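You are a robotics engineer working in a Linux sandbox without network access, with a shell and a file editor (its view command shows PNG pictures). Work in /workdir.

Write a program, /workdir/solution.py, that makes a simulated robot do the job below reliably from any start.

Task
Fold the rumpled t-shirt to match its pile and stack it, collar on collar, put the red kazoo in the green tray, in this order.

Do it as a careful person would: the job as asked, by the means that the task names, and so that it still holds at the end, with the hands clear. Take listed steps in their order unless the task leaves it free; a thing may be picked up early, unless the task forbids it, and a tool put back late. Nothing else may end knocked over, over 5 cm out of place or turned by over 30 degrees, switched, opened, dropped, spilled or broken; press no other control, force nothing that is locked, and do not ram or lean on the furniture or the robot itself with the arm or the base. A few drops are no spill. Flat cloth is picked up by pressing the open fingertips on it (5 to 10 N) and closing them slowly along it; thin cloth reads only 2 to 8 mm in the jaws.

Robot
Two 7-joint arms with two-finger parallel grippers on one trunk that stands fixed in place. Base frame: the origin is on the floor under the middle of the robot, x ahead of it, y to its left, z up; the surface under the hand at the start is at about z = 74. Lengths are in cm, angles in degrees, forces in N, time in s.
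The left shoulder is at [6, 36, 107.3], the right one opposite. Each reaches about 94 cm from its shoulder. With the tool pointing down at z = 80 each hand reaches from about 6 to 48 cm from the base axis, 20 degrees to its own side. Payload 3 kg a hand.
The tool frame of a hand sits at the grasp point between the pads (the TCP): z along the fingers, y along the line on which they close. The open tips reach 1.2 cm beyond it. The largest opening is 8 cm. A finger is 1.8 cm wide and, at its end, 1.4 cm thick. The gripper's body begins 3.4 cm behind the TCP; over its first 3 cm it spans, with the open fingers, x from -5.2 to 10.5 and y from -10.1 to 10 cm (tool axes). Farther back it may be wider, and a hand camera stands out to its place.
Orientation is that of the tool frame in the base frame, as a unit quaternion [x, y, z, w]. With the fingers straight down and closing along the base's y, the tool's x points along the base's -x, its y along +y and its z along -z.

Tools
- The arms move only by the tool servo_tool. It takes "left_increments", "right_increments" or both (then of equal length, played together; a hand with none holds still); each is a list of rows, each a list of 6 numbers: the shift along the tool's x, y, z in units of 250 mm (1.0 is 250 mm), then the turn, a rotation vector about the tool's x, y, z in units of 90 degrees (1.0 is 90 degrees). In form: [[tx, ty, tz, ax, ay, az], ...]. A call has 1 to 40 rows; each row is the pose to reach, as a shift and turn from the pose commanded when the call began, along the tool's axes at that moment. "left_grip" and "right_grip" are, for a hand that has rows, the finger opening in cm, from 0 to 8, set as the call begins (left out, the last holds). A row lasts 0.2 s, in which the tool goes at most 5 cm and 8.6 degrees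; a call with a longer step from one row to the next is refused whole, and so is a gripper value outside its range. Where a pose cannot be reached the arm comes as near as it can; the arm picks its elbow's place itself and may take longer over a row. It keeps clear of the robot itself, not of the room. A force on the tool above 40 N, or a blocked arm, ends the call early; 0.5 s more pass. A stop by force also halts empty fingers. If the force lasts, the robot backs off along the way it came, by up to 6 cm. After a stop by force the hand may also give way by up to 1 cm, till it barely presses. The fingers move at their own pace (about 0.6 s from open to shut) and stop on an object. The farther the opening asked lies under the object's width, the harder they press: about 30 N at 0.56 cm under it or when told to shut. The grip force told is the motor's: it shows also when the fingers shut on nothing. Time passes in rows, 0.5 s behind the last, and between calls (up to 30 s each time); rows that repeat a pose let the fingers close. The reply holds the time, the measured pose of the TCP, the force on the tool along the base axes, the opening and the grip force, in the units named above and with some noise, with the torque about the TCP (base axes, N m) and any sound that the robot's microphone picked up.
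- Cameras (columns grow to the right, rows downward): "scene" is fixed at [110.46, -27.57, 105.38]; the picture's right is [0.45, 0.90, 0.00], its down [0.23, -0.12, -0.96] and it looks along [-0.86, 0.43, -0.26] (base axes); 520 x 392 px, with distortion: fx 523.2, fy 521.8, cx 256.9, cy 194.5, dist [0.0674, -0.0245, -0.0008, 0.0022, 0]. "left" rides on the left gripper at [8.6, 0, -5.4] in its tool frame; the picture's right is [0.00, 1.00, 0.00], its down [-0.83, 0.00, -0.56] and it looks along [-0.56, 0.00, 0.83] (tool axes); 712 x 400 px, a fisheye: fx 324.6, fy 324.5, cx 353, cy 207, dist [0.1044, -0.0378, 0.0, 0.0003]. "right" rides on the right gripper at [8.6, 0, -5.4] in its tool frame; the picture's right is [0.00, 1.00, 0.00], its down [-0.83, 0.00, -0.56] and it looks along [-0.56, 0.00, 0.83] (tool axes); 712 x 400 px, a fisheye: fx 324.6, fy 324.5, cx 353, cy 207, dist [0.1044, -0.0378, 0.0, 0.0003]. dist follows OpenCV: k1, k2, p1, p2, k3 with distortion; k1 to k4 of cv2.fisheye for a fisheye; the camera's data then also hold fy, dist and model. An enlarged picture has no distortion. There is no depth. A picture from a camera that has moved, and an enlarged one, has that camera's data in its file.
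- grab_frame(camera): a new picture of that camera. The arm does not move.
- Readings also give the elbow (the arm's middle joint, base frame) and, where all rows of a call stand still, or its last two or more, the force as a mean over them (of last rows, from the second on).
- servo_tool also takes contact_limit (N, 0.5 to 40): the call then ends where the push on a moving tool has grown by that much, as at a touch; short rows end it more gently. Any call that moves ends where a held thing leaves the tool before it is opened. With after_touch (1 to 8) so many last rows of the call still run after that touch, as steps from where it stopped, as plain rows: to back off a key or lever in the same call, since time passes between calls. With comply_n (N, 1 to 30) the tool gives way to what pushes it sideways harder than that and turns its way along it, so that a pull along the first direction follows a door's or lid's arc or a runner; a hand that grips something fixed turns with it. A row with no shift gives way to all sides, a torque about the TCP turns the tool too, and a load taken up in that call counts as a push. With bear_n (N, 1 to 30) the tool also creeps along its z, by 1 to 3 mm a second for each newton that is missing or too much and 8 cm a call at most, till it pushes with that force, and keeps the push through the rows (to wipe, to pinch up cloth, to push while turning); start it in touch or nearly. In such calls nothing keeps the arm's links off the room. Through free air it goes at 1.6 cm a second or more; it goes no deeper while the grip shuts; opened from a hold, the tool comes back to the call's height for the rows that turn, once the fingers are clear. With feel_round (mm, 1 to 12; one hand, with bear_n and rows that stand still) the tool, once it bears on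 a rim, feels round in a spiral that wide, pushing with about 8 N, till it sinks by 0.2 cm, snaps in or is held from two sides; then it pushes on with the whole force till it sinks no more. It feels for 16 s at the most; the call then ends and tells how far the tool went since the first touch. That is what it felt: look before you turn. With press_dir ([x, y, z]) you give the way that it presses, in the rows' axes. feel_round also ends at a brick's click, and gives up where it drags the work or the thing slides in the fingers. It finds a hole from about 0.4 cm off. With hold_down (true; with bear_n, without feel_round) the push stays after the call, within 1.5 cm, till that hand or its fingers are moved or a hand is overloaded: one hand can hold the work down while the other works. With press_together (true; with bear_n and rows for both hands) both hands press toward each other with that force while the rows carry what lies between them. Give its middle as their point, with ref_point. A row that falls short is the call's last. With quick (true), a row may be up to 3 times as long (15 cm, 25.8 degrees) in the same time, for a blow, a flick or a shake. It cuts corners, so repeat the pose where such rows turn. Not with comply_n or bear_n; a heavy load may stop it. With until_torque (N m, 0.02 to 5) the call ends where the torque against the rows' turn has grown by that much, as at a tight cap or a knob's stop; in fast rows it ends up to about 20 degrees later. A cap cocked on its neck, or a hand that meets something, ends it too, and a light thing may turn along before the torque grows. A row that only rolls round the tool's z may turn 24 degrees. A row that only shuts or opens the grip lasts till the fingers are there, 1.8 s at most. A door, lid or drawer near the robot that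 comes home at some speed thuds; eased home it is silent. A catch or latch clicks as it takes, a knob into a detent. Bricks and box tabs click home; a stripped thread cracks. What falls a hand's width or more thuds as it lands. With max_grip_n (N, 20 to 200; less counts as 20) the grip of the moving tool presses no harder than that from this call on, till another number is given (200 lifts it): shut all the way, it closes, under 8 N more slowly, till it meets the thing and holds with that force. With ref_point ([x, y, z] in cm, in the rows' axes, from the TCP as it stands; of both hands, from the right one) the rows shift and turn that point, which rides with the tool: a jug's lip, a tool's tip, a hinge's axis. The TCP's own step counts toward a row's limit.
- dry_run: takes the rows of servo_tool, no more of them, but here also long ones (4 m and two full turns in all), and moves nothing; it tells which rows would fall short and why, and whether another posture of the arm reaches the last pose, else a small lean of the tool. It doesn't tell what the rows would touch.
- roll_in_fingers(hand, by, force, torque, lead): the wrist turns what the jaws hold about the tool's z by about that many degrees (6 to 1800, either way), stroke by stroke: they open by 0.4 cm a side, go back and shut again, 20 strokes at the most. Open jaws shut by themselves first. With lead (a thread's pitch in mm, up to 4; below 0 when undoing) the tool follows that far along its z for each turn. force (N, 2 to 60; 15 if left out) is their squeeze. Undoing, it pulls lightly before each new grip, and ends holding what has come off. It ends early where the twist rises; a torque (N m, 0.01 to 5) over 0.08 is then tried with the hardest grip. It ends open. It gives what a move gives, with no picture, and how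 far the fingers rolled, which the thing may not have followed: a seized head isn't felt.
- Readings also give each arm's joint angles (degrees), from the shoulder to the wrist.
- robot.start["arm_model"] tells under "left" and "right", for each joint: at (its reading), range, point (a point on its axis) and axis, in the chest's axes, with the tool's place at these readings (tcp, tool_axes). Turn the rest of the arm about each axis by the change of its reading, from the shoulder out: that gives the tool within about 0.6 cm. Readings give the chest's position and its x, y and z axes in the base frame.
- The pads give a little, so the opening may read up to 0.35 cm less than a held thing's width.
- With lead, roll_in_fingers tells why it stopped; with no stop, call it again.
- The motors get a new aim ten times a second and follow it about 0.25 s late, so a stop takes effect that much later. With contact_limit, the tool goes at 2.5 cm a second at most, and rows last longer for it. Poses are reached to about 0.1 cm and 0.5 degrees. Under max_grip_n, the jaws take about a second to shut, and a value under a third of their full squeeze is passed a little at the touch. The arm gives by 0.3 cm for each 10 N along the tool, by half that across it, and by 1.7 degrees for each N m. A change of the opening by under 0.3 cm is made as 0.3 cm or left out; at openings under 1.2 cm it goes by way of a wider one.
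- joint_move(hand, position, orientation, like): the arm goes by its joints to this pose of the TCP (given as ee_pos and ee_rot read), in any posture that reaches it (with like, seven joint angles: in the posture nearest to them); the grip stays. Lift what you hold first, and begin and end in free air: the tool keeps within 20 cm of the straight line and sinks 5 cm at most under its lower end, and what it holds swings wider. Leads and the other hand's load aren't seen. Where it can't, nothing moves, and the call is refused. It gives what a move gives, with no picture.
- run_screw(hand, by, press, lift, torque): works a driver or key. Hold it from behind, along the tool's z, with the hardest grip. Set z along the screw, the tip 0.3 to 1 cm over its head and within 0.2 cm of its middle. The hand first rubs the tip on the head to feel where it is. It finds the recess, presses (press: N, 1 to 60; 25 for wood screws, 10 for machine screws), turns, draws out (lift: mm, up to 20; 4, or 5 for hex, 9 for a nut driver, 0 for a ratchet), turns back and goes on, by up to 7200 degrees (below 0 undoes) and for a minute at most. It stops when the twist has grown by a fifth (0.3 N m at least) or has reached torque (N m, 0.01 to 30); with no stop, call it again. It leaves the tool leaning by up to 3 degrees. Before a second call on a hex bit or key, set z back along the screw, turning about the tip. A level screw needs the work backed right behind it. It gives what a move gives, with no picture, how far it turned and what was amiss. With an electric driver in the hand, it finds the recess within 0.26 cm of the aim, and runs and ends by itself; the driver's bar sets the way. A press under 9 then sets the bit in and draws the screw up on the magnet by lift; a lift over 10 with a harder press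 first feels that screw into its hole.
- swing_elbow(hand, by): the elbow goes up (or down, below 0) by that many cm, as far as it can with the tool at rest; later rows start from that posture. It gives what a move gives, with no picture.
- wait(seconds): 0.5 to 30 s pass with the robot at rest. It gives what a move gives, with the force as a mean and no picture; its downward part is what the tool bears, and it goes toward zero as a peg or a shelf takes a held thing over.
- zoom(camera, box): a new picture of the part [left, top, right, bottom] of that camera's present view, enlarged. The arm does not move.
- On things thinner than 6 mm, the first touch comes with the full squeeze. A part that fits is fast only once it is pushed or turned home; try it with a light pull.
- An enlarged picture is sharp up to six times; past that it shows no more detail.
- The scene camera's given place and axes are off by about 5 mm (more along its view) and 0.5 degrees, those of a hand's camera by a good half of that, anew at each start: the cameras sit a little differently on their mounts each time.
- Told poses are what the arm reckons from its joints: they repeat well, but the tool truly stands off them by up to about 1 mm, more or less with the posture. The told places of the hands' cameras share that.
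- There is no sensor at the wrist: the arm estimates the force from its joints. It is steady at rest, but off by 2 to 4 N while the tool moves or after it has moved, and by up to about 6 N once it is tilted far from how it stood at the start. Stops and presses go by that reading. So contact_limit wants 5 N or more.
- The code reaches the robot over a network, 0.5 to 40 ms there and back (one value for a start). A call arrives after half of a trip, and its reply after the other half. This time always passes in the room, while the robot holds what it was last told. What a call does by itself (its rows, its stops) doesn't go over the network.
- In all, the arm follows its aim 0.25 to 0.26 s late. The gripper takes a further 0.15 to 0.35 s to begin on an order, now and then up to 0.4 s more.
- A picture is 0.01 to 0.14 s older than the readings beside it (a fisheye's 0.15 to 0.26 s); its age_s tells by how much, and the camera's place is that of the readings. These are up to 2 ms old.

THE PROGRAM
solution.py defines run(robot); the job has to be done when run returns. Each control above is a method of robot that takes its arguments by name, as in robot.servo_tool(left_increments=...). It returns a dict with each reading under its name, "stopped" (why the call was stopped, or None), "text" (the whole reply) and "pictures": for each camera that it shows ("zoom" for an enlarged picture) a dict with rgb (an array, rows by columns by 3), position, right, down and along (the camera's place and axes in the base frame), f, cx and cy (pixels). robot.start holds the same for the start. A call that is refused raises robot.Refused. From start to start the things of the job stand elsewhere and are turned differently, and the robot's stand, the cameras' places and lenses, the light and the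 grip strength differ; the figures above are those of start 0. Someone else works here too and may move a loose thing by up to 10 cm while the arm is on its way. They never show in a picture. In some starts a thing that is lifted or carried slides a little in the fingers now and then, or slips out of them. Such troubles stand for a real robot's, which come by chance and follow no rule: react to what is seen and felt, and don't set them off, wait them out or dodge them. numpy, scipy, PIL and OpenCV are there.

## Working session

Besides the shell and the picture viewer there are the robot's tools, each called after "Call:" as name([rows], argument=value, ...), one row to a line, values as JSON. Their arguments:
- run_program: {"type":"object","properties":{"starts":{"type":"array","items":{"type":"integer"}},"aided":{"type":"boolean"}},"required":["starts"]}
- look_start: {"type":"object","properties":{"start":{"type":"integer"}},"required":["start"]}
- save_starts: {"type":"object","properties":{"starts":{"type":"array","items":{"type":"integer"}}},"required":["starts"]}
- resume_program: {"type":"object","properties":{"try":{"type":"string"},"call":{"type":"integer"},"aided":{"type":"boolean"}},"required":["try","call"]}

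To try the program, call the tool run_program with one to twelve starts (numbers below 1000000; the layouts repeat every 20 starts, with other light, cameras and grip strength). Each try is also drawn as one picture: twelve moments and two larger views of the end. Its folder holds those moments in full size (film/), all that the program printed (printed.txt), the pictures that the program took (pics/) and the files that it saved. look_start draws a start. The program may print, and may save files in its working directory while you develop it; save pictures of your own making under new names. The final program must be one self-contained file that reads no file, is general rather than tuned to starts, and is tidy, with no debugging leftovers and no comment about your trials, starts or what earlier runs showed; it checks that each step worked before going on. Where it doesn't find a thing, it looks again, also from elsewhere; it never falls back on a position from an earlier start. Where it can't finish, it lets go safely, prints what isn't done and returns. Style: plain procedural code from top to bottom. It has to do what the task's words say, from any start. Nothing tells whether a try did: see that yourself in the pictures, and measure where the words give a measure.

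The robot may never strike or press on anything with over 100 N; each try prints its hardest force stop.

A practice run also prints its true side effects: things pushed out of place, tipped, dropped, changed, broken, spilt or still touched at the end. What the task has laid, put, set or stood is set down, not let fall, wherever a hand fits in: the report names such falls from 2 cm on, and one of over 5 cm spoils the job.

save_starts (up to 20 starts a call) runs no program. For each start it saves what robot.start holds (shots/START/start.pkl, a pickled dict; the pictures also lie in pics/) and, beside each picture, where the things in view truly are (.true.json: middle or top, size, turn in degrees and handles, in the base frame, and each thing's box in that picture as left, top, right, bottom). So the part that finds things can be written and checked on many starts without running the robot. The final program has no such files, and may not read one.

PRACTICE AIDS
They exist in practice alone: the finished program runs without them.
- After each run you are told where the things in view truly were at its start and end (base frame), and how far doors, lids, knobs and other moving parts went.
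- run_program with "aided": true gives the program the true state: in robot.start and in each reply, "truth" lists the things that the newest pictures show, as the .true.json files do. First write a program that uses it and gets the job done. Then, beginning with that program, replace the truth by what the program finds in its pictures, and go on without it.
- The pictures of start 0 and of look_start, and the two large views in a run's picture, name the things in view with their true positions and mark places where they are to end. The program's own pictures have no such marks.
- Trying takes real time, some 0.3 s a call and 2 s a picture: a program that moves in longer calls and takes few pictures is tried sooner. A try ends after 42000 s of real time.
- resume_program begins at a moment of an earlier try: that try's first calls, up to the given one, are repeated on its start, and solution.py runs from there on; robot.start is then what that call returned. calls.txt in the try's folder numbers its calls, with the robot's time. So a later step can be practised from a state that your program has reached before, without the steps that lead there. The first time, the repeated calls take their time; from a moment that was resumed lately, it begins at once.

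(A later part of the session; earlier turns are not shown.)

```bash
cd /workdir; cat src/a_base.py src/b_table.py
```

```text
"""Fold the rumpled t-shirt, stack it on its pile, then put the red kazoo in the green tray.

Lengths are in cm and angles in degrees, in the base frame. A hand's pose is
[x, y, z, yaw, lean_x, lean_y]: with yaw 0 the fingers close along y, and the lean
is the level direction in which they point, as long as their angle from the vertical.
"""
from contextlib import suppress
from itertools import islice, product

import cv2
import numpy as np
from scipy.interpolate import interp1d
from scipy.ndimage import gaussian_filter1d
from scipy.spatial import cKDTree
from scipy.spatial.transform import Rotation

TABLE = 74.0
HANDS = ("left", "right")
SIDE = {"left": 1, "right": -1}
SHOULDER = {"left": np.array([6, 36, 107.3]), "right": np.array([6, -36, 107.3])}
DOWN = Rotation.from_quat([0, 1, 0, 0])
NEAREST, REACH = 23.0, 68.0  # from the shoulder to the wrist

# Maps of the table have x down the rows and y along the columns.
CELL = 0.2
CORNER = np.array([12.0, -104.0])
GRID = np.stack(np.meshgrid(np.arange(450), np.arange(820), indexing="ij"), -1) * CELL + CORNER

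now = {}  # the robot, its last reply, the poses it was sent to and what is known of the table


class Failed(Exception):
    """A step cannot be finished."""


# ---------------------------------------------------------------- geometry

def unit(angle):
    return np.array([np.cos(np.radians(angle)), np.sin(np.radians(angle))])


def heading(vector):
    return np.degrees(np.arctan2(vector[1], vector[0]))


def wrap(angle, period=360):
    return (angle + period / 2) % period - period / 2


def length(vector):
    return np.linalg.norm(vector, axis=-1)


def across(vector):
    return np.array([-vector[1], vector[0]])


def turned(points, angle):
    return np.asarray(points, float) @ np.array([unit(angle), across(unit(angle))])


def frame(pose):
    lean = Rotation.from_rotvec([pose[5], -pose[4], 0], degrees=True)
    return lean * Rotation.from_euler("z", pose[3], degrees=True) * DOWN


def rectangle(middle, angle, long, wide):
    return middle + turned(np.array([[1, 1], [1, -1], [-1, -1], [-1, 1]]) * [long / 2, wide / 2], angle)


def lattice(first, last, wide):
    """Points at most 5 cm apart over a band that runs along x."""
    return np.array(list(product(np.linspace(first, last, int((last - first) / 5) + 2),
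                                 np.linspace(-wide / 2, wide / 2, int(wide / 5) + 2))))


def mirrored(point, origin, normal):
    return point - 2 * ((point - origin) @ normal) * normal


def wrist_distance(hand, pose, shifts=np.zeros(2)):
    """How far the wrist is from the shoulder in this pose, or with the pose shifted over the table."""
    angle = np.radians(length(pose[4:]))
    fingers = np.append(np.radians(pose[4:]) * np.sinc(angle / np.pi), -np.cos(angle))
    arm = pose[:3] + shifts @ np.eye(2, 3) - 20.7 * fingers - SHOULDER[hand]
    along = arm @ fingers
    return np.hypot(along, np.sqrt(np.maximum(length(arm) ** 2 - along ** 2, 0)) - 8.8)


def in_reach(hand, pose, farthest=REACH):
    """The pose, leaning away from the shoulder or toward it as much as it takes to get there."""
    pose = np.array(pose, float)
    outward = unit(heading(pose[:3] - SHOULDER[hand]))
    while wrist_distance(hand, pose) > farthest and pose[4:] @ outward < 45:
        pose[4:] += outward
    while wrist_distance(hand, pose) < NEAREST and pose[4:] @ outward > -45:
        pose[4:] -= outward
    return pose


def pose_at(hand, place, z, yaw, lean=(0, 0)):
    return in_reach(hand, [*place, z, yaw, *lean])


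def middle_yaw(hand, place):
    """The yaw in the middle of the wrist's range, which goes 164 degrees either way."""
    return heading(place - SHOULDER[hand][:2]) - 45 * SIDE[hand]


def easy_yaw(hand, place, yaw, period=180):
    """Of the yaws that close the fingers alike, the one nearest to the middle of the wrist's range."""
    return middle_yaw(hand, place) + wrap(yaw - middle_yaw(hand, place), period)


# ---------------------------------------------------------------- moving

def measured(hand, near_yaw):
    rotation = Rotation.from_quat(now["reply"][hand + "_ee_rot"])
    fingers = rotation.apply([0, 0, 1])
    lean = unit(heading(fingers)) * np.degrees(np.arccos(np.clip(-fingers[2], -1, 1)))
    spin = frame([0, 0, 0, near_yaw, *lean]).inv() * rotation
    yaw = near_yaw - spin.as_rotvec(degrees=True)[2]
    return np.concatenate([now["reply"][hand + "_ee_pos"], [yaw], lean])


def gap(hand):
    return now["reply"][hand + "_finger_gap"]


def increments(paths):
    """The rows for the robot that take each hand from where it is through its poses."""
    orders = {}
    for hand, poses in paths.items():
        back = frame(now[hand]).inv()
        orders[hand + "_increments"] = [
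            [*back.apply(pose[:3] - now[hand][:3]) / 25, *(back * frame(pose)).as_rotvec(degrees=True) / 90]
            for pose in poses]
    return orders


def reachable(paths):
    return "short" not in now["robot"].dry_run(**increments(paths))["text"]


def rows_along(paths, steps):
    """The hands' poses, row by row, on the straight ways between their way points."""
    rows = [np.array([now[hand] for hand in paths])]
    for goals, step in zip(zip(*paths.values()), steps):
        line = np.linspace(rows[-1], goals, 13)
        line[1:] = [[in_reach(hand, pose, REACH + 2) for hand, pose in zip(paths, poses)] for poses in line[1:]]
        legs = np.diff(line, axis=0)
        effort = np.maximum(length(legs[..., :3]) / step, length(legs[..., 3:]) / (20 if step > 5 else 7.6))
        total = np.append(0, np.cumsum(effort.max(1) + 1e-6))
        count = max(1, int(np.ceil(total[-1] - 0.01)))
        rows += list(interp1d(total, line, axis=0)(np.linspace(0, total[-1], count + 1)[1:]))
    return np.array(rows[1:])


def move(paths, steps, grip=None, pressing=False, **options):
    """Take each hand through its way points, at so many cm a row; tell whether they got there."""
    steps = np.broadcast_to(steps, len(next(iter(paths.values()))))
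    rows = rows_along(paths, steps)
    if max(steps) > 5:
        options["quick"] = True
    if grip is not None:
        options.update({hand + "_grip": grip for hand in paths})
    while len(rows):
        part = rows[:40]
        now["reply"] = now["robot"].servo_tool(**increments(dict(zip(paths, part.swapaxes(0, 1)))), **options)
        errors = np.array([[measured(hand, pose[3]) - pose for hand, pose in zip(paths, row)] for row in part])
        misses = np.maximum(length(errors[..., :3]), length(errors[..., 3:]) / 3.5)
        last = np.flatnonzero(misses.max(1) <= max(misses.max(1).min(), 1.5))[-1]
        for hand, pose, error, miss in zip(paths, part[last], errors[last], misses[last]):
            exact = last == len(part) - 1 and not now["reply"]["stopped"] and miss < (1.0 if pressing else 0.35)
            now[hand] = pose if exact else pose + error
        if now["reply"]["stopped"] or misses[last].max() > 1.5:
            return False
        rows = rows_along({hand: rows[last + 1:, index] for index, hand in enumerate(paths)},
                          [9 if max(steps) > 5 else 4.9] * len(rows))
    return True


def raised(hand, by):
    return now[hand] + [0, 0, by, 0, 0, 0]


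def rest_pose(hand):
    return pose_at(hand, [40, 38 * SIDE[hand]], 108, -30 * SIDE[hand])


def way_to(hand, goal):
    """Way points that go up and away from the trunk first, and rest at the goal."""
    return [np.maximum(now[hand], [38, -np.inf, TABLE + 16, *now[hand][3:]])] + [goal] * 3


def travel(goals, grip=8):
    """Take empty hands to their goals; by their joints where the way is barred or the arm has become twisted."""
    if not move({hand: way_to(hand, goal) for hand, goal in goals.items()}, 9, grip=grip):
        for hand, goal in goals.items():
            move({hand: way_to(hand, goal)}, 9)
    for hand, goal in goals.items():
        short = length(now[hand] - goal) > 4 and now[hand][2] > TABLE + 12
        twisted = abs(now["reply"][hand + "_joint angles"][2]) > 50 and now[hand][2] > TABLE + 25
        if short or twisted:
            with suppress(now["robot"].Refused):
                now["reply"] = now["robot"].joint_move(
                    hand=hand, position=goal[:3].tolist(), orientation=frame(goal).as_quat().tolist(),
                    like=list(now["robot"].start[hand + "_joint angles"]))
                now[hand] = measured(hand, goal[3])
        if length(now[hand][:3] - goal[:3]) > 20:
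            raise Failed(f"the {hand} arm is blocked")


# ---------------------------------------------------------------- seeing

def project(picture, points):
    offset = np.asarray(points, np.float32) - np.float32(picture["position"])
    x, y, z = (offset @ np.float32(picture[axis]) for axis in ("right", "down", "along"))
    if picture.get("model") == "fisheye":
        radius = np.hypot(x, y) + 1e-6
        angle = np.arctan2(radius, z)
        scale = angle * np.polyval([*picture["dist"][::-1], 1], angle ** 2) / radius
        scale = np.where(angle < 1.2, scale, 1e4)
    else:
        scale = 1 / np.maximum(z, 1e-3)
    return np.stack([picture["f"] * x * scale + picture["cx"],
                     picture.get("fy", picture["f"]) * y * scale + picture["cy"]], -1).astype(np.float32)


def from_above(picture, z, grid=GRID):
    """The picture as a map of the level plane at z, with the grey table's colour as 1."""
    pixels = picture["rgb"][::4, ::4].reshape(-1, 3).astype(np.float32)
    grey = pixels[(pixels.min(1) > 0.62 * pixels.max(1)) & (pixels.max(1) > 45)]
    white = np.median(grey, 0) if len(grey) else np.float32([110] * 3)
    image = cv2.GaussianBlur(picture["rgb"].astype(np.float32), (0, 0), 0.6) / white
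    spots = project(picture, np.dstack([grid, np.full(grid.shape[:2], z)]))
    return cv2.remap(image, spots, None, cv2.INTER_LINEAR)


def coloured(image, name):
    red, green, blue = np.moveaxis(image, -1, 0)
    warm = (green - blue) / np.maximum(red - blue, 1e-3)  # 0 is red, 1 is yellow
    if name == "orange":
        return (red > 0.2) & (warm > 0.26) & (green < 0.69 * red) & (blue < 0.42 * red)
    if name == "red":
        return (red > 0.3) & (abs(warm) < 0.24) & (np.maximum(green, blue) < 0.68 * red)
    if name == "green":
        return (green > 0.15) & (np.maximum(red, blue) < 0.85 * green)
    if name == "blue":
        return (blue > 0.25) & (np.maximum(red, green) < 0.76 * blue)
    return (image.min(-1) > 0.75 * image.max(-1)) & (image.min(-1) > 0.4)


def grown(mask, by):
    """The mask widened by so many cm, or narrowed if that is negative."""
    if by < 0:
        return ~grown(~mask, -by)
    return cv2.distanceTransform((~mask).astype(np.uint8), cv2.DIST_L2, 5) * CELL <= by


def patches(mask, least):
    """The mask's patches of at least so many square cm, largest first and with their holes filled."""
    contours = cv2.findContours(mask.astype(np.uint8), cv2.RETR_EXTERNAL, cv2.CHAIN_APPROX_NONE)[0]
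    contours = [contour for contour in contours if cv2.contourArea(contour) * CELL ** 2 >= least]
    contours.sort(key=cv2.contourArea, reverse=True)
    return [cv2.drawContours(np.zeros(mask.shape, np.uint8), [contour], -1, 1, -1) > 0 for contour in contours]


def polygon(points):
    cells = np.round((np.asarray(points) - CORNER)[:, ::-1] / CELL).astype(np.int32)
    return cv2.fillPoly(np.zeros(GRID.shape[:2], np.uint8), [cells], 1) > 0


def hull(points):
    return cv2.convexHull(np.float32(points))[:, 0]


def at(image, points):
    cells = np.round((np.asarray(points) - CORNER) / CELL).astype(int)
    cells = np.clip(cells, 0, np.array(image.shape[:2]) - 1)
    return image[cells[..., 0], cells[..., 1]]


def box(mask):
    """Middle, length, width and long direction of the smallest rectangle round a patch."""
    middle, (first, second), angle = cv2.minAreaRect(np.float32(GRID[mask]))
    return np.array(middle), max(first, second), min(first, second), angle + 90 * (second > first)


def view_pose(hand, place, height, yaw=0, lean=28):
    """Where the hand holds its camera so high over a place, or as little aslant as its reach allows."""
    for slant in range(0, 41, 2):
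        pose = np.concatenate([[0, 0, 0, yaw], (slant - lean) * unit(yaw)])
        up, back = height * unit(slant)
        pose[:3] = np.append(place - back * unit(yaw), TABLE + up) - frame(pose).apply([8.6, 0, -5.4])
        if wrist_distance(hand, pose) < REACH:
            break
    return pose


def snap(hand, region=None):
    """A picture from this hand's camera, enlarged to the given points if there are any."""
    if region is None:
        return now["robot"].grab_frame(camera=hand)["pictures"][hand]
    pose, lens = now[hand], now["robot"].start["pictures"][hand]
    axes = frame(pose).apply([[8.6, 0, -5.4], [0, 1, 0], [-0.83, 0, -0.56], [-0.56, 0, 0.83]])
    camera = dict(lens, position=pose[:3] + axes[0], right=axes[1], down=axes[2], along=axes[3])
    spots = project(camera, np.column_stack([region, np.full(len(region), TABLE)]))
    limits = np.clip([spots.min(0), spots.max(0)], 0, lens["rgb"].shape[1::-1])
    return now["robot"].zoom(camera=hand, box=[int(value) for value in limits.ravel()])["pictures"]["zoom"]


def look(hand, place, height, yaw=0):
    travel({hand: view_pose(hand, place, height, yaw)})
    return snap(hand)


# ---------------------------------------------------------------- the table

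def table_top(picture, image):
    """The rectangle round the grey top, leaving out the part of the picture that shows the fingers."""
    spots = (project(picture, np.dstack([GRID, np.full(GRID.shape[:2], TABLE)]))
             - [picture["cx"], picture["cy"]]) / picture["f"]
    fingers = (spots[..., 1] > 0.22) & (abs(spots[..., 0]) > 0.27)
    grey = patches(grown(coloured(image, "grey") & ~fingers, -1.0), 500)
    if not grey:
        return np.zeros_like(fingers)
    return grown(polygon(cv2.boxPoints(cv2.minAreaRect(np.float32(GRID[grey[0]])))), 0.6)


def things_of(image, colour):
    """The patches that may be the green tray or a kazoo, joined across small gaps such as a kazoo's cap."""
    mask = coloured(image, colour) & grown(now["table"], -1.0)
    for shirt in patches(grown(coloured(image, "orange") & now["table"], 0.4), 60):
        mask &= ~grown(shirt, 0.4)
    solid = grown(grown(mask, -0.25), 0.45) & mask
    found = patches(grown(grown(solid, 2.5), -2.45) | solid, 6)
    if colour == "green":
        return [polygon(hull(GRID[patch])) for patch in found if box(patch)[2] > 6]
    return [patch for patch in found if 6 < box(patch)[1] < 16 and box(patch)[2] < 6]


def squareness(mask):
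    _, long, wide, _ = box(mask)
    return mask.sum() * CELL ** 2 / (long * wide)


def white_label(picture, z, region):
    """Where the white middle of the print lies on the plane at z, or None."""
    image = from_above(picture, z)
    dark = grown(grown((image[..., 0] < 0.6 * np.median(image[region, 0])) & region, 0.4), -0.4)
    for disc in patches(dark, 14):
        label = grown(polygon(hull(GRID[disc])), -0.8) & (image[..., 2] > 0.55)
        if label.sum() * CELL ** 2 > 0.8:
            return GRID[label].mean(0)
    return None


def read_print(picture, z, region):
    """The print's middle and the direction from its lettering up to the collar, or None."""
    label = white_label(picture, z, region)
    if label is None:
        return None
    text = np.array([[x, y] for x in np.arange(-6.7, -4.6, 0.25) for y in np.arange(-4.5, 4.6, 0.25)])
    angles = np.arange(-180, 180)
    shade = from_above(picture, z, label + np.array([turned(text, angle) for angle in angles]))[..., 0].mean(1)
    return label, angles[gaussian_filter1d(shade, 4, mode="wrap").argmin()]


def survey():
    """Find the table, the pile, the rumpled shirt and the things to keep clear of."""
    for place in ([47, -15], [54, -34], [47, 4], [60, -20]):
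        travel({"left": rest_pose("left"), "right": view_pose("right", place, 62, lean=22)})
        picture = snap("right")
        image = from_above(picture, TABLE)
        now["table"] = table_top(picture, image)
        shirts = sorted(patches(coloured(image, "orange") & now["table"], 150), key=squareness)
        things = [things_of(image, colour) for colour in ("green", "red", "blue")]
        if len(shirts) >= 2 and things[0] and things[1]:
            now["things"] = grown(np.any(sum(things, []), 0), 0.3)
            return picture, shirts
    raise Failed("the shirt, its pile, the kazoo and the tray were not all found")


def pile_height(first, second, region):
    """The height at which two pictures agree on the place of the top shirt's print, or None."""
    spots = [white_label(picture, TABLE, region) for picture in (first, second)]
    if spots[0] is None or spots[1] is None:
        return None
    slopes = [(spot - picture["position"][:2]) / (picture["position"][2] - TABLE)
              for spot, picture in zip(spots, (first, second))]
    change = slopes[0] - slopes[1]
    return TABLE + (spots[0] - spots[1]) @ change / (change @ change)


def note_room():
    """Map how far each place lies from the pile, from the pile or any other thing, and inside the table's edge."""
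    for name, free in (("off pile", ~now["board"]), ("room", ~(now["board"] | now["things"])), ("inside", now["table"])):
        ins, outs = (cv2.distanceTransform(side.astype(np.uint8), cv2.DIST_L2, 5) for side in (free, ~free))
        now[name] = (ins - outs) * CELL


def note_things(picture):
    """Keep clear of the tray and the kazoos also where they have been moved to."""
    image = from_above(picture, TABLE + 1)
    for colour in ("green", "red", "blue"):
        for patch in things_of(image, colour)[:1]:
            if (patch & ~grown(now["things"], 1.5)).sum() * CELL ** 2 > 4:
                now["things"] |= patch
                note("  MOVED", colour, GRID[patch].mean(0))
                note_room()


def read_pile(picture, top, near):
    """Note the top shirt's place, size and collar direction; tell whether it was seen."""
    mask = coloured(from_above(picture, top - 1), "orange") & now["table"]
    found = [patch for patch in patches(grown(grown(mask, -2), 2.1) & mask, 250) if squareness(patch) > 0.85]
    if not found:
        return False
    patch = min(found, key=lambda patch: length(GRID[patch].mean(0) - near))
    middle, long, wide, angle = box(patch)
    printed = read_print(picture, top, patch)
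    if printed is None or length(middle - near) > 14:
        return False
    angle = printed[1] + wrap(angle - printed[1], 90)
    now["pile"] = {"middle": middle, "angle": angle, "long": long, "wide": wide, "top": top, "label": printed[0]}
    now["board"] = polygon(rectangle(middle, angle, long + 3, wide + 3))
    note_room()
    return True


def find_pile(overview, shirts):
    """Measure the pile, which is the squarest of the orange patches unless a closer look shows otherwise."""
    for shift, height, index in (([0, 0], 38, -1), ([0, 12], 44, -1), ([0, 0], 38, 0), ([-3, -4], 34, -1)):
        near = GRID[shirts[index]].mean(0)
        picture = look("right", near + shift, height)
        top = pile_height(overview, picture, grown(shirts[index], 3))
        if top is not None and TABLE + 3 < top < TABLE + 12 and read_pile(picture, top, near):
            now["shirt"] = GRID[shirts[-1 - index]].mean(0)
            return
    raise Failed("the pile could not be measured")
```

```bash
cd /workdir; cat src/c_shirt.py src/d_cloth.py
```

```text
# ---------------------------------------------------------------- the shirt in a picture

# Half of the flat shirt: across from its middle, and up from its hem.
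HEM, CUFF, COLLAR, PRINT = np.array([[14.6, 0], [24.3, 30.2], [0, 41.5], [0, 29.7]])
EDGE = [[0, 0], HEM, [14.8, 23.8], [18.6, 22.4], CUFF, [13.7, 37.6], [6.3, 41.5], [3.5, 40.6], [0, 40.3]]
SEAMS = [[[0, 1.1], [14, 1.1]], [[17.9, 23.2], [23.2, 30.5]],
         [[14.6, 24.2], [12.6, 27.5], [11.9, 31.5], [12.4, 35], [13.4, 37.2]],
         [[6, 40.3], [3.3, 39], [0, 38.6]]]
STRIP = np.array([[7.5, 38.6], [-7.5, 38.6], [7.5, -2], [-7.5, -2]])  # the half fold's pinches and their goals
OUTLINE = np.vstack([EDGE, np.array(EDGE)[-2:0:-1] * [-1, 1]])


def samples(lines):
    """Points 1.5 cm apart along lines on both halves of the shirt, and the normals there."""
    points, normals = [], []
    for line in lines:
        for start, end in zip(np.array(line[:-1], float), np.array(line[1:], float)):
            count = max(1, round(length(end - start) / 1.5))
            points += [start + (end - start) * (k + 0.5) / count for k in range(count)]
            normals += [-across(end - start) / length(end - start)] * count
    return [np.vstack([half, np.array(half) * [-1, 1]]) for half in (points, normals)]


def contour_of(mask):
    """The points round a patch and the outward normals there."""
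    contour = max(cv2.findContours(mask.astype(np.uint8), cv2.RETR_EXTERNAL, cv2.CHAIN_APPROX_NONE)[0], key=len)
    points = contour[:, 0, ::-1] * CELL + CORNER
    tangents = gaussian_filter1d(points, 4, axis=0, order=1, mode="wrap")
    normals = tangents[:, ::-1] * [1, -1] / np.maximum(length(tangents), 1e-6)[:, None]
    if (normals * (points - points.mean(0))).sum() < 0:
        normals = -normals
    return points, normals


def dark_lines(picture, mask, z):
    """Points on the thin dark lines of stitching and creases, and the normals there."""
    low, high = GRID[mask].min(0), GRID[mask].max(0)
    grid = np.stack(np.meshgrid(*(np.arange(a, b, 0.1) for a, b in zip(low, high)), indexing="ij"), -1)
    image = from_above(picture, z, grid)
    shade = cv2.GaussianBlur(np.log(image[..., 0] + 0.05), (0, 0), 1.1)
    xx, xy, yy = (cv2.Sobel(shade, -1, columns, 2 - columns) for columns in range(3))
    ridge = (xx + yy) / 2 + np.hypot((xx - yy) / 2, xy)
    cloth = at(grown(mask, -0.5), grid) & (cv2.blur(image[..., 0], (9, 9)) > 0.68 * np.median(image[at(mask, grid), 0]))
    lines = cloth & (ridge > max(0.05, 3.2 * np.percentile(ridge[cloth], 70)))
    angles = np.arctan2(2 * xy[lines], (xx - yy)[lines])[::2] / 2
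    if len(angles) == 0:
        return CORNER[None], np.eye(2)[:1]
    return grid[lines][::2], np.column_stack([np.cos(angles), np.sin(angles)])


def placed(fit, points):
    """Points of the flat shirt, where a fit puts them on the table."""
    return np.asarray(points, float) @ fit[:2] + fit[2]


def doubled(normals):
    """Normals with their angles doubled, so that opposite ones become equal."""
    return np.column_stack([normals[:, 0] ** 2 - normals[:, 1] ** 2, 2 * normals[:, 0] * normals[:, 1]])


def rough_fits(mask, features, label):
    """The few places and turns at which the flat shirt's edges and seams meet the most of what is seen."""
    middle = GRID[mask].mean(0)
    cells = np.stack(np.meshgrid(*[np.arange(-56, 57)] * 2, indexing="ij"), -1) + middle
    near = []
    for (points, normals), period in zip(features, (360, 180)):
        maps = []
        for angle in range(0, 360, 15):
            chosen = points[abs(wrap(heading(normals.T) - angle, period)) < 20]
            empty = np.ones(cells.shape[:2], np.uint8)
            empty[tuple(np.clip(np.round(chosen - middle).astype(int) + 56, 0, 112).T)] = 0
            maps.append(np.exp(-np.minimum(cv2.distanceTransform(empty, cv2.DIST_L2, 3), 9) ** 2 / 3.5))
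        near.append(maps)
    covered = at(mask, cells).astype(np.float32)
    printed = np.zeros_like(covered) if label is None else np.exp(-length(cells - label) ** 2 / 12)
    body = np.array([[u, v] for u in range(-12, 13, 6) for v in range(3, 40, 6)])
    found = []
    for angle in range(0, 360, 6):
        terms = [(covered, point, 0.5) for point in body] + [(printed, PRINT, 20)]
        for maps, (points, normals), weight in zip(near, PATTERN, (1.0, 0.7)):
            bins = np.round((heading(normals.T) + angle) / 15).astype(int) % 24
            terms += [(maps[index], point, weight) for index, point in zip(bins, points)]
        offsets = np.round(turned([term[1] - [0, 22] for term in terms], angle)).astype(int) + 31
        score = sum(weight * image[i:i + 51, j:j + 51] for (image, _, weight), (i, j) in zip(terms, offsets))
        shift = np.array(np.unravel_index(score.argmax(), score.shape)) - 25
        found.append((score.max(), angle, middle + shift - turned([0, 22], angle)))
    fits = []
    for _, angle, origin in sorted(found, key=lambda item: -item[0]):
        if all(abs(wrap(angle - heading(fit[0]))) > 15 for fit in fits) and len(fits) < 4:
            fits.append(np.vstack([turned(np.eye(2), angle), origin]))
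    return fits


def refined(fit, features, pattern):
    """The fit drawn onto the nearest like edges and seams, with a little stretch; and how well each point meets."""
    trees = [cKDTree(np.column_stack([points, 4 * kind(normals)]))
             for (points, normals), kind in zip(features, (np.asarray, lambda n: doubled(n) / 2))]
    for reach in (2.5, 2.5, 2, 2, 1.5, 1.5, 1.2, 1.2):
        rows, goals, meets = [], [], []
        for tree, (points, normals), kind in zip(trees, pattern, (np.asarray, lambda n: doubled(n) / 2)):
            normals = normals @ fit[:2]
            distance, index = tree.query(np.column_stack([placed(fit, points), 4 * kind(normals)]))
            meets.append(np.exp(-(distance / reach) ** 2 / 2))
            weighted = normals * np.sqrt(meets[-1])[:, None]
            rows.append(np.column_stack([points[:, :1] * weighted, points[:, 1:] * weighted, weighted]))
            goals.append((tree.data[index, :2] * weighted).sum(1))
        rigid = turned(np.eye(2), heading(fit[0] - across(fit[1]))).ravel()
        rows += [25 * np.eye(6)[:4], 0.1 * np.eye(6)[4:]]
        goals += [25 * rigid, 0.1 * fit[2]]
        fit = np.linalg.lstsq(np.vstack(rows), np.concatenate(goals), rcond=None)[0].reshape(3, 2)
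    return fit, meets


PATTERN = [samples([EDGE]), samples(SEAMS)]


def read_shirt(picture, mask):
    """Fit the flat shirt to what is seen of it, and tell whether its front is up."""
    z = TABLE + 0.4
    features = [contour_of(mask), dark_lines(picture, mask, z)]
    label = white_label(picture, z, mask)
    best = None
    for fit in rough_fits(mask, features, label):
        fit, meets = refined(fit, features, PATTERN)
        flat = polygon(placed(fit, OUTLINE))
        overlap = (flat & mask).sum() / (flat | mask).sum()
        score = meets[0].sum() + 0.7 * meets[1].sum() + 30 * overlap
        if label is not None:
            score += 20 * np.exp(-length(placed(fit, PRINT) - label) ** 2 / 12)
        if best is None or score > best["score"]:
            best = {"fit": fit, "score": score, "overlap": overlap, "meets": meets}
    image = from_above(picture, z)
    chest = mask & (length(GRID - placed(best["fit"], PRINT - [0, 1.5])) < 7)
    ink = grown(grown(chest & (image[..., 0] < 0.55 * np.median(image[mask, 0])), -0.25), 0.25)
    return dict(best, mask=mask, features=features, front=ink.sum() * CELL ** 2 > 6)


def shirt_mask(picture, near):
    """The orange patch near a place, apart from what the pile covers in this picture."""
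    pile, eye = now["pile"], picture["position"]
    foot = rectangle(pile["middle"], pile["angle"], pile["long"] + 2, pile["wide"] + 2)
    top = eye[:2] + (foot - eye[:2]) * (eye[2] - TABLE) / (eye[2] - pile["top"])
    mask = coloured(from_above(picture, TABLE + 0.4), "orange") & grown(now["table"], 3)
    mask = grown(grown(mask & ~polygon(hull(np.vstack([foot, top]))), -0.3), 0.3)
    found = patches(grown(grown(mask, 0.5), -0.5) | mask, 25)
    if not found:
        return None
    return max(found, key=lambda patch: patch.sum() / (1 + (length(GRID[patch].mean(0) - near) / 20) ** 2))


def see_shirt(size=31, height=62):
    """Look down on the whole shirt with the right hand, with the left one out of the way."""
    best = None
    elsewhere = [[48, -15], [56, -40], [48, 10], [68, -15]]
    for _ in range(5):
        near = np.array(now["shirt"], float)
        travel({"left": rest_pose("left"), "right": view_pose("right", near, height, lean=22)})
        picture = snap("right", rectangle(near, 0, 2 * size, 2 * size))
        mask = shirt_mask(picture, near)
        if mask is None:
            now["shirt"], size, height = (elsewhere or [near]).pop(0), 40, 62
            continue
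        best = picture, mask
        low, high = GRID[mask].min(0), GRID[mask].max(0)
        now["shirt"] = (low + high) / 2
        if (abs(np.array([low, high]) - near) < [min(size, 0.47 * height) - 1, size - 1]).all() or size > 33:
            break
        size, height = max(size + 2, 31), 62
    if best is None:
        raise Failed("the shirt was not found")
    note_things(best[0])
    return best


# ---------------------------------------------------------------- handling cloth

ORIGINS = GRID[50:380:7, 200:640:7].reshape(-1, 2)  # the places tried for laying cloth

# In the tool's frame: the underside of the gripper's body and of its camera, and the open fingertips.
BODY = np.array([[x, y, -3.4] for x in (-2.6, 0, 2.6) for y in np.linspace(-10.5, 10.5, 11)]
                + [[x, y, -3.6] for x in (7, 9, 10.8) for y in (-2.2, 0, 2.2)])
TIPS = np.array([[x, y, 1.2] for x in (-0.9, 0.9) for y in (-3, -1, 1, 3)])


def clearance(pose):
    """How far the gripper stays over the pile and the other things, and its body over the table."""
    points = pose[:3] + frame(pose).apply(np.vstack([BODY, TIPS]))
    floor = np.select([at(now["board"], points[:, :2]), at(now["things"], points[:, :2])],
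                      [now["pile"]["top"], TABLE + 2.7], [TABLE] * len(BODY) + [0] * len(TIPS))
    return (points[:, 2] - floor).min()


def pinch_poses(hand, place, yaw, turn=0, freedom=90):
    """Poses for a pinch with both fingertips level, best first; the wrist can go on by the turn."""
    middle = middle_yaw(hand, place)
    found = []
    for offset in [angle for angle in (0, 15, -15, 30, -30, 50, -50, 70, -70, 90) if abs(angle) <= freedom]:
        for flip in (0, 180):
            spin = middle + wrap(yaw + offset + flip - middle)
            strain = max(abs(spin - middle), abs(spin + turn - middle))
            for lean in (0, 10, -10, 20, -20, 30, -30):
                pose = np.concatenate([place, [TABLE + 1.3 + 0.004 * abs(lean), spin], lean * unit(spin)])
                if strain < 150 and NEAREST < wrist_distance(hand, pose) < REACH + 1.5:
                    found.append((abs(offset) + 0.7 * abs(lean) + 0.1 * strain + 0.4 * max(strain - 110, 0), pose))
    found.sort(key=lambda item: item[0])
    return list(islice((pose for _, pose in found if clearance(pose) > 0.4), 3))


def approach(hand, pose):
    above = pose_at(hand, pose[:2], pose[2] + 13, pose[3], pose[4:])
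    return [above] + [pose + [0, 0, height, 0, 0, 0] for height in (3.2, 1.0, 0)]


def choose(options, then=None):
    """The best pinch pose for each hand with which the arms get there, and on along a given way."""
    for poses in sorted(product(*(enumerate(poses) for poses in options.values())),
                        key=lambda pairs: sum(rank for rank, _ in pairs))[:6]:
        poses = dict(zip(options, (pose for _, pose in poses)))
        onward = then(poses) if then else {hand: [] for hand in poses}
        if reachable({hand: approach(hand, pose)[::3] + onward[hand] for hand, pose in poses.items()}):
            return poses
    return None


def holding(hand):
    return 0.1 < gap(hand) < 2.5


def nip(hands):
    """Close the fingers along the cloth that they press on and lift a little; tell whether all hold."""
    move({hand: [now[hand], raised(hand, 0.5), raised(hand, 1.5)] for hand in hands}, [1, 0.5, 1], grip=0)
    return all(holding(hand) for hand in hands)


def pinch(poses, width=4.0):
    """Press the open fingertips on the cloth with about 8 N and nip it."""
    paths = {hand: approach(hand, pose) for hand, pose in poses.items()}
    arrived = move({hand: path + path[-1:] for hand, path in paths.items()}, [9, 4.8, 2.2, 0.5, 1],
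                   grip=width, pressing=True)
    if not arrived and any(now[hand][2] > pose[2] + 4 for hand, pose in poses.items()):
        return False
    if arrived:
        force = {hand: now["reply"][hand + "_ft_force"][2] for hand in poses}
        if not all(4 < value < 16 for value in force.values()):
            move({hand: [raised(hand, np.clip((value - 8) * 0.03, -0.2, 0.6))] for hand, value in force.items()},
                 1, pressing=True)
    return nip(poses)


def let_go(strokes, width=3.0):
    """Open, stroke the pinched tuft flat and rise."""
    move({hand: [now[hand]] + [now[hand] + [*stroke, height, 0, 0, 0] for height in (0, 5)]
          for hand, stroke in strokes.items()}, [1, 2, 2.5], grip=width)


def put_down():
    """Lay down whatever the hands still hold, clear of the other things, and let go."""
    held = [hand for hand in HANDS if holding(hand)]
    high = [hand for hand in held if now[hand][2] > TABLE + 10]
    if len(high) == 1:
        hand, other = high[0], HANDS[high[0] == "left"]
        move({other: [raised(other, max(0, TABLE + 20 - now[other][2])), rest_pose(other)]}, 8, grip=4)
        _, origin, angle = best_place([0], lambda angle: lying_cost(everywhere(lattice(-18, 18, 20), angle))
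                                      + strain([(hand, [-16, 0]), (hand, [16, 0])], angle))
        yaw = easy_yaw(hand, origin, now[hand][3], 360)
        move({hand: [pose_at(hand, origin + [16, 0], TABLE + 48, yaw), pose_at(hand, origin - [16, 0], TABLE + 4, yaw)]}, 4.8)
        now["shirt"] = origin
    elif high:
        move({hand: [pose_at(hand, now[hand][:2], max(TABLE + 4, floor_at(now[hand][:2]) + 4), now[hand][3])]
              for hand in high}, 4.8)
    if held:
        let_go({hand: [0, 0] for hand in held}, 5)


def floor_at(place):
    return now["pile"]["top"] if at(grown(now["board"], 10), place) else TABLE


def everywhere(points, angle):
    return ORIGINS[:, None] + turned(np.reshape(points, (-1, 2)), angle)


def crowding(spots, margin, name="room"):
    """A cost for each origin that grows where its spots come nearer to an obstacle than the margin."""
    room = at(now[name], spots).min(1)
    return np.maximum(margin - room, 0) ** 2 + 40 * np.maximum(-room, 0)


def lying_cost(spots):
    return 2 * crowding(spots, 4.5) + 1.5 * np.maximum(2.5 - at(now["inside"], spots).min(1), 0) ** 2


def strain(stops, angle):
    """A cost for each origin that grows where the hands' stops lie too far from their shoulders, or too near."""
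    distances = np.hstack([length(everywhere(point, angle) - SHOULDER[hand][:2]) for hand, point in stops])
    return (0.5 * np.maximum(distances - 75, 0) ** 2 + 5 * np.maximum(distances - 81, 0) ** 2
            + np.maximum(30 - distances, 0) ** 2 + 0.0005 * (distances - 52) ** 2).sum(1)


def best_place(angles, cost):
    """The least of a cost over all origins and these angles, and the origin and angle that have it."""
    costs = np.array([cost(angle) + 0.002 * (angle - np.mean(angles)) ** 2 for angle in angles])
    turn, index = np.unravel_index(costs.argmin(), costs.shape)
    return costs.min(), ORIGINS[index], angles[turn]


def tip_near(edge, place, outward, within=7):
    """The most outstanding point of an outline near a place, or None."""
    close = edge[length(edge - place) < within]
    if len(close) == 0:
        return None
    return close[np.argmax((close - place) @ outward - 0.3 * length(close - place))]


def inset(mask, tip, by):
    """The point so far from a tip toward the cloth behind it."""
    cloth = GRID[mask]
    return tip + by * unit(heading(cloth[length(cloth - tip) < 4].mean(0) - tip))


def workable(mask):
    """The part of the shirt on which the fingers can come down."""
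    free = mask & (now["room"] > 2.5) & (now["inside"] > 0.8)
    return (patches(free, 10) or [mask])[0]


def corners_of(shirt, side):
    """The hem corner and the cuff's tip of one side: where to pinch each, and how far it lies from its place."""
    mask = workable(shirt["mask"])
    edge = contour_of(mask)[0]
    found = []
    for corner, outward in ((HEM, [0.7, -0.7]), (CUFF, [1, 0.1])):
        place = placed(shirt["fit"], corner * [side, 1])
        tip = tip_near(edge, place, np.multiply(outward, [side, 1]) @ shirt["fit"][:2], 11)
        found.append((None, 99) if tip is None else (inset(mask, tip, 2.1), length(tip - place)))
    return found


# ---------------------------------------------------------------- spreading the shirt

def pair_poses(middle, angle, half, z, yaws):
    return {hand: pose_at(hand, middle + turned([0, SIDE[hand] * half], angle), z, yaws[hand] + angle)
            for hand in HANDS}


def pair_of(places):
    """Middle, turn from the y axis and half length of the line between the hands' places."""
    line = places["left"][:2] - places["right"][:2]
    return (places["left"][:2] + places["right"][:2]) / 2, wrap(heading(line) - 90), length(line) / 2


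def plan_lay(cloth, stops, half, side, strip=None):
    """Plan to lay cloth given across and along the line between the hands, trailing to one side of that line."""
    depth, flip = cloth[:, 0].max(), np.array([side, 1])
    stops = [(hand, [0, SIDE[hand] * half]) for hand in HANDS] + [(hand, point * flip) for hand, point in stops]
    starts = [(hand, [side * (depth + 6), SIDE[hand] * half]) for hand in HANDS]

    def cost(angle):
        later = 0 if strip is None else np.minimum(half_fold_cost(turned(strip * flip, angle)), 12)
        return (lying_cost(everywhere(cloth * flip, angle)) + strain(stops, angle) + later
                + 0.6 * crowding(everywhere((cloth + [6, 0]) * flip, angle), 3) + 0.05 * strain(starts, angle))

    least, middle, angle = best_place(range(-40, 41, 8), cost)
    note("  lay cost %.1f" % least, middle.round(), angle, side)
    return {"cost": least, "middle": middle, "angle": angle, "side": side, "depth": depth, "half": half,
            "centre": middle + turned([side * depth / 2, 0], angle)}


def lay_out(plan, longest):
    """Lift the shirt by both hands till it hangs free, stretch it gently and draw it out flat on the table."""
    middle, angle, half = pair_of(now)
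    yaws = {hand: now[hand][3] - angle for hand in HANDS}
    trail = plan["side"] * unit(plan["angle"])
    top = TABLE + plan["depth"] + 6
    run = plan["depth"] + 14
    while run > 20:
        poses = pair_poses(plan["middle"] + run * trail, plan["angle"], longest / 2, top, yaws)
        if all(length(pose[4:]) < 32 and length(pose[:2] - SHOULDER[hand][:2]) > 26 and pose[0] > 24
               for hand, pose in poses.items()):
            break
        run -= 1
    start = plan["middle"] + run * trail
    half = min(half, longest / 2 - 3) - 0.5
    way = [pair_poses(middle + (start - middle) * part, angle + (plan["angle"] - angle) * turn, half, z, yaws)
           for part, turn, z in ((0, 0, TABLE + 9), (0.3, 0.5, top - 16), (0.7, 1, top), (1, 1, top))]
    if not move({hand: [poses[hand] for poses in way] for hand in HANDS}, [3, 6, 6, 4]):
        return False
    taut = pair_poses(start, plan["angle"], longest / 2, top, yaws)
    move({hand: [pose] for hand, pose in taut.items()}, 0.5, contact_limit=5)
    if not all(holding(hand) for hand in HANDS):
        return False
    half = pair_of(now)[2] - 1.3
    last = min(half, plan["half"] + 1)
    way = [pair_poses(plan["middle"] + back * trail, plan["angle"], span, z, yaws)
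           for back, span, z in ((run, half, top - 1), (7, half, TABLE + 7.5), (0, last, TABLE + 2.8))]
    now["shirt"] = plan["centre"]
    if not move({hand: [poses[hand] for poses in way] for hand in HANDS}, [1, 4.8, 3]):
        return False
    let_go({hand: -3 * trail for hand in HANDS}, 3.5)
    return True


def loose_tip(shirt, spent):
    """Where to pinch a tip of the shirt that is sharp and far out, has stitching near it and may be a cuff."""
    mask = workable(shirt["mask"])
    cloth = GRID[mask]
    tips = hull(cloth)
    lines, body = cKDTree(shirt["features"][1][0]), cKDTree(cloth)
    sharp = 1 - body.query_ball_point(tips, 4, return_length=True) * CELL ** 2 / 25
    score = 2 * sharp + length(tips - cloth.mean(0)) / 20 - 0.25 * np.minimum(lines.query(tips)[0], 4)
    trust = np.clip((shirt["score"] - 35) / 25, 0, 2)
    for side in (1, -1):
        score += trust * np.exp(-length(tips - placed(shirt["fit"], CUFF * [side, 1])) ** 2 / 60)
    for place in spent:
        score -= 2 * np.exp(-length(tips - place) ** 2 / 50)
    for tip in tips[np.argsort(-score)]:
        place = inset(mask, tip, 1.9)
        yield place, heading(place - tip) - 90


def hang_and_spread(shirt, spent):
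    """Hang the shirt from one tip, take the point that hangs lowest as well, and lay it out between the two."""
    for place, yaw in islice(loose_tip(shirt, spent), 0, 12, 2):
        poses = choose({"right": pinch_poses("right", place, yaw)})
        if poses:
            break
    else:
        return False
    spent.append(place)
    if not pinch(poses):
        return False
    spent.clear()
    stops = [("left", [-20, 0]), ("left", [-4, 0]), ("right", [21, 0])]
    line = np.vstack([lattice(-18, 9, 14), [[-23, 0], [15, 0], [21, 0]]])
    _, middle, angle = best_place(range(-60, -19, 8),
                                  lambda angle: lying_cost(everywhere(line, angle)) + strain(stops, angle))
    along = unit(angle)
    yaw = easy_yaw("right", middle, angle)
    turn = yaw - now["right"][3]
    start = middle - 23 * along
    way = [raised("right", 6), pose_at("right", (place + middle) / 2, TABLE + 30, yaw - turn / 2),
           pose_at("right", start + 4 * along, TABLE + 54, yaw), pose_at("right", start, TABLE + 54, yaw),
           pose_at("right", start, TABLE + 51, yaw), pose_at("right", middle + 21 * along, TABLE + 8, yaw)]
    now["shirt"] = middle
    if not move({"right": way}, [3, 8, 8, 2, 1.5, 4.8]) or not holding("right"):
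        return False
    view = view_pose("left", middle - 17 * along + [0, 4], 38, -30, lean=22)
    move({"left": [view] * 3}, 9, grip=8)
    mask = shirt_mask(snap("left"), middle - 10 * along)
    if mask is None:
        return False
    mask = workable(mask)
    edge = contour_of(mask)[0]
    place = inset(mask, edge[np.argmax(length(edge - now["right"][:2]) * ((edge - now["right"][:2]) @ along < 0))], 2.1)
    _, angle, half = pair_of({"left": place, "right": now["right"]})
    poses = choose({"left": pinch_poses("left", place, angle + 90, -angle)})
    if not poses or not pinch(poses):
        return False
    half = min(half + 3, 21)
    cloth = np.array([[x, k * (half + 3 - 0.4 * x)] for x in range(0, 31, 6) for k in np.linspace(-1, 1, 7)])
    plan = min((plan_lay(cloth, [(hand, [22, 0]) for hand in HANDS], half, side) for side in (1, -1)),
               key=lambda plan: plan["cost"])
    laid = lay_out(plan, 52)
    spent.extend(now[hand][:2] for hand in HANDS)
    return laid


def plan_by_side(shirt, side, doubt):
    """Plan to take the shirt by one side's hem corner and cuff and lay it on its front; None if they don't show."""
    (hem, hem_miss), (cuff, cuff_miss) = corners_of(shirt, side)
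    if hem_miss > 7 or cuff_miss > 10 or shirt["score"] - 2 * (hem_miss + cuff_miss) < doubt:
        return None
    sleeve_hand = "left" if (cuff - hem) @ unit(heading(hem + cuff - [12, 0]) / 2 + 90) > 0 else "right"
    hem_hand = HANDS[sleeve_hand == "left"]
    places = {sleeve_hand: cuff, hem_hand: hem}
    middle, angle, _ = pair_of(places)
    held = np.array([HEM + [-1.5, 1.5], CUFF - [2.1, 0.2]])
    along = unit(heading(held[1] - held[0]))
    points = OUTLINE, PATTERN[0][0][::3], lattice(5, 35, 19)[:, ::-1]
    cloth, others, strip = ((part - held.mean(0)) @ np.array([across(along), along * SIDE[sleeve_hand]]).T
                            for part in (np.vstack(points), held * [-1, 1], STRIP))
    stops, half = list(zip((hem_hand, sleeve_hand), others)), length(held[1] - held[0]) / 2
    trailing = np.sign((placed(shirt["fit"], [0, 20]) - middle) @ unit(angle)) * (-1 if shirt["front"] else 1)
    plan = plan_lay(cloth, stops, half, trailing, strip)
    if plan["cost"] > 100:  # No room this way round: lay it on its back, to be turned over by the other side.
        plan = dict(plan_lay(cloth, stops, half, -trailing), cost=100)
    return dict(plan, places=places, turn=plan["angle"] - angle, rank=hem_miss + 0.6 * cuff_miss + 0.05 * plan["cost"])


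def side_grip(shirt, doubt):
    """The best plan by a side for which the arms reach both corners, with its pinch poses; or None."""
    plans = [plan for side in (1, -1) if (plan := plan_by_side(shirt, side, doubt))]
    for plan in sorted(plans, key=lambda plan: plan["rank"]):
        yaw = pair_of(plan["places"])[1] + 90
        poses = choose({hand: pinch_poses(hand, place, yaw, plan["turn"]) for hand, place in plan["places"].items()})
        if poses:
            return plan, poses
    return None


def side_pinches(shirt, side):
    """For each hand the poses in which it can pinch one side's hem corner or cuff to fold them in."""
    (hem, _), (cuff, _) = corners_of(shirt, side)
    if hem is None or cuff is None:
        return {hand: [] for hand in HANDS}
    outward = side * shirt["fit"][0]
    places = sorted([hem + 0.5 * outward, cuff], key=lambda place: -place[1])
    return {hand: pinch_poses(hand, place, heading(outward) + 90, freedom=50) for hand, place in zip(HANDS, places)}


def flat_enough(shirt, overlap):
    """Whether the shirt lies on its front and fills so much of its flat outline, with all four corners in reach."""
    misses = [miss for side in (1, -1) for _, miss in corners_of(shirt, side)]
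    edge = shirt["features"][0][0]
    flat = polygon(placed(shirt["fit"], OUTLINE))
    middle = polygon(placed(shirt["fit"], [[-10, 1.5], [10, 1.5], [10, 38], [-10, 38]]))
    note("  flat?", np.round(misses, 1), "overlap %.2f" % shirt["overlap"], "front", shirt["front"], "score %.0f" % shirt["score"], "missing %.0f" % ((middle & ~shirt["mask"]).sum() * CELL ** 2), "out", (~at(grown(flat, 3), edge)).sum())
    return (not shirt["front"] and shirt["overlap"] > overlap and max(misses) < 4.5
            and (middle & ~shirt["mask"]).sum() * CELL ** 2 < 6 and at(grown(flat, 3), edge).all()
            and all(poses for side in (1, -1) for poses in side_pinches(shirt, side).values()))


def spread(passes):
    """Work on the shirt until it lies flat on its front, for as long as there are passes left."""
    spent, by_side = [], 0
    shirt = read_shirt(*see_shirt())
    for _ in passes:
        # Each pass by a side that leaves the shirt unfinished casts more doubt on the fit.
        found = side_grip(shirt, (48, 72, 115, 115, np.inf)[by_side])
        by_side = by_side + 1 if found else 0
        if not (pinch(found[1]) and lay_out(found[0], 38) if found else hang_and_spread(shirt, spent)):
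            put_down()
        shirt = read_shirt(*see_shirt())
        if flat_enough(shirt, (0.932, 0.932, 0.932, 0.92, 0.9)[by_side]):
            return shirt
    raise Failed("the shirt could not be spread flat")
```

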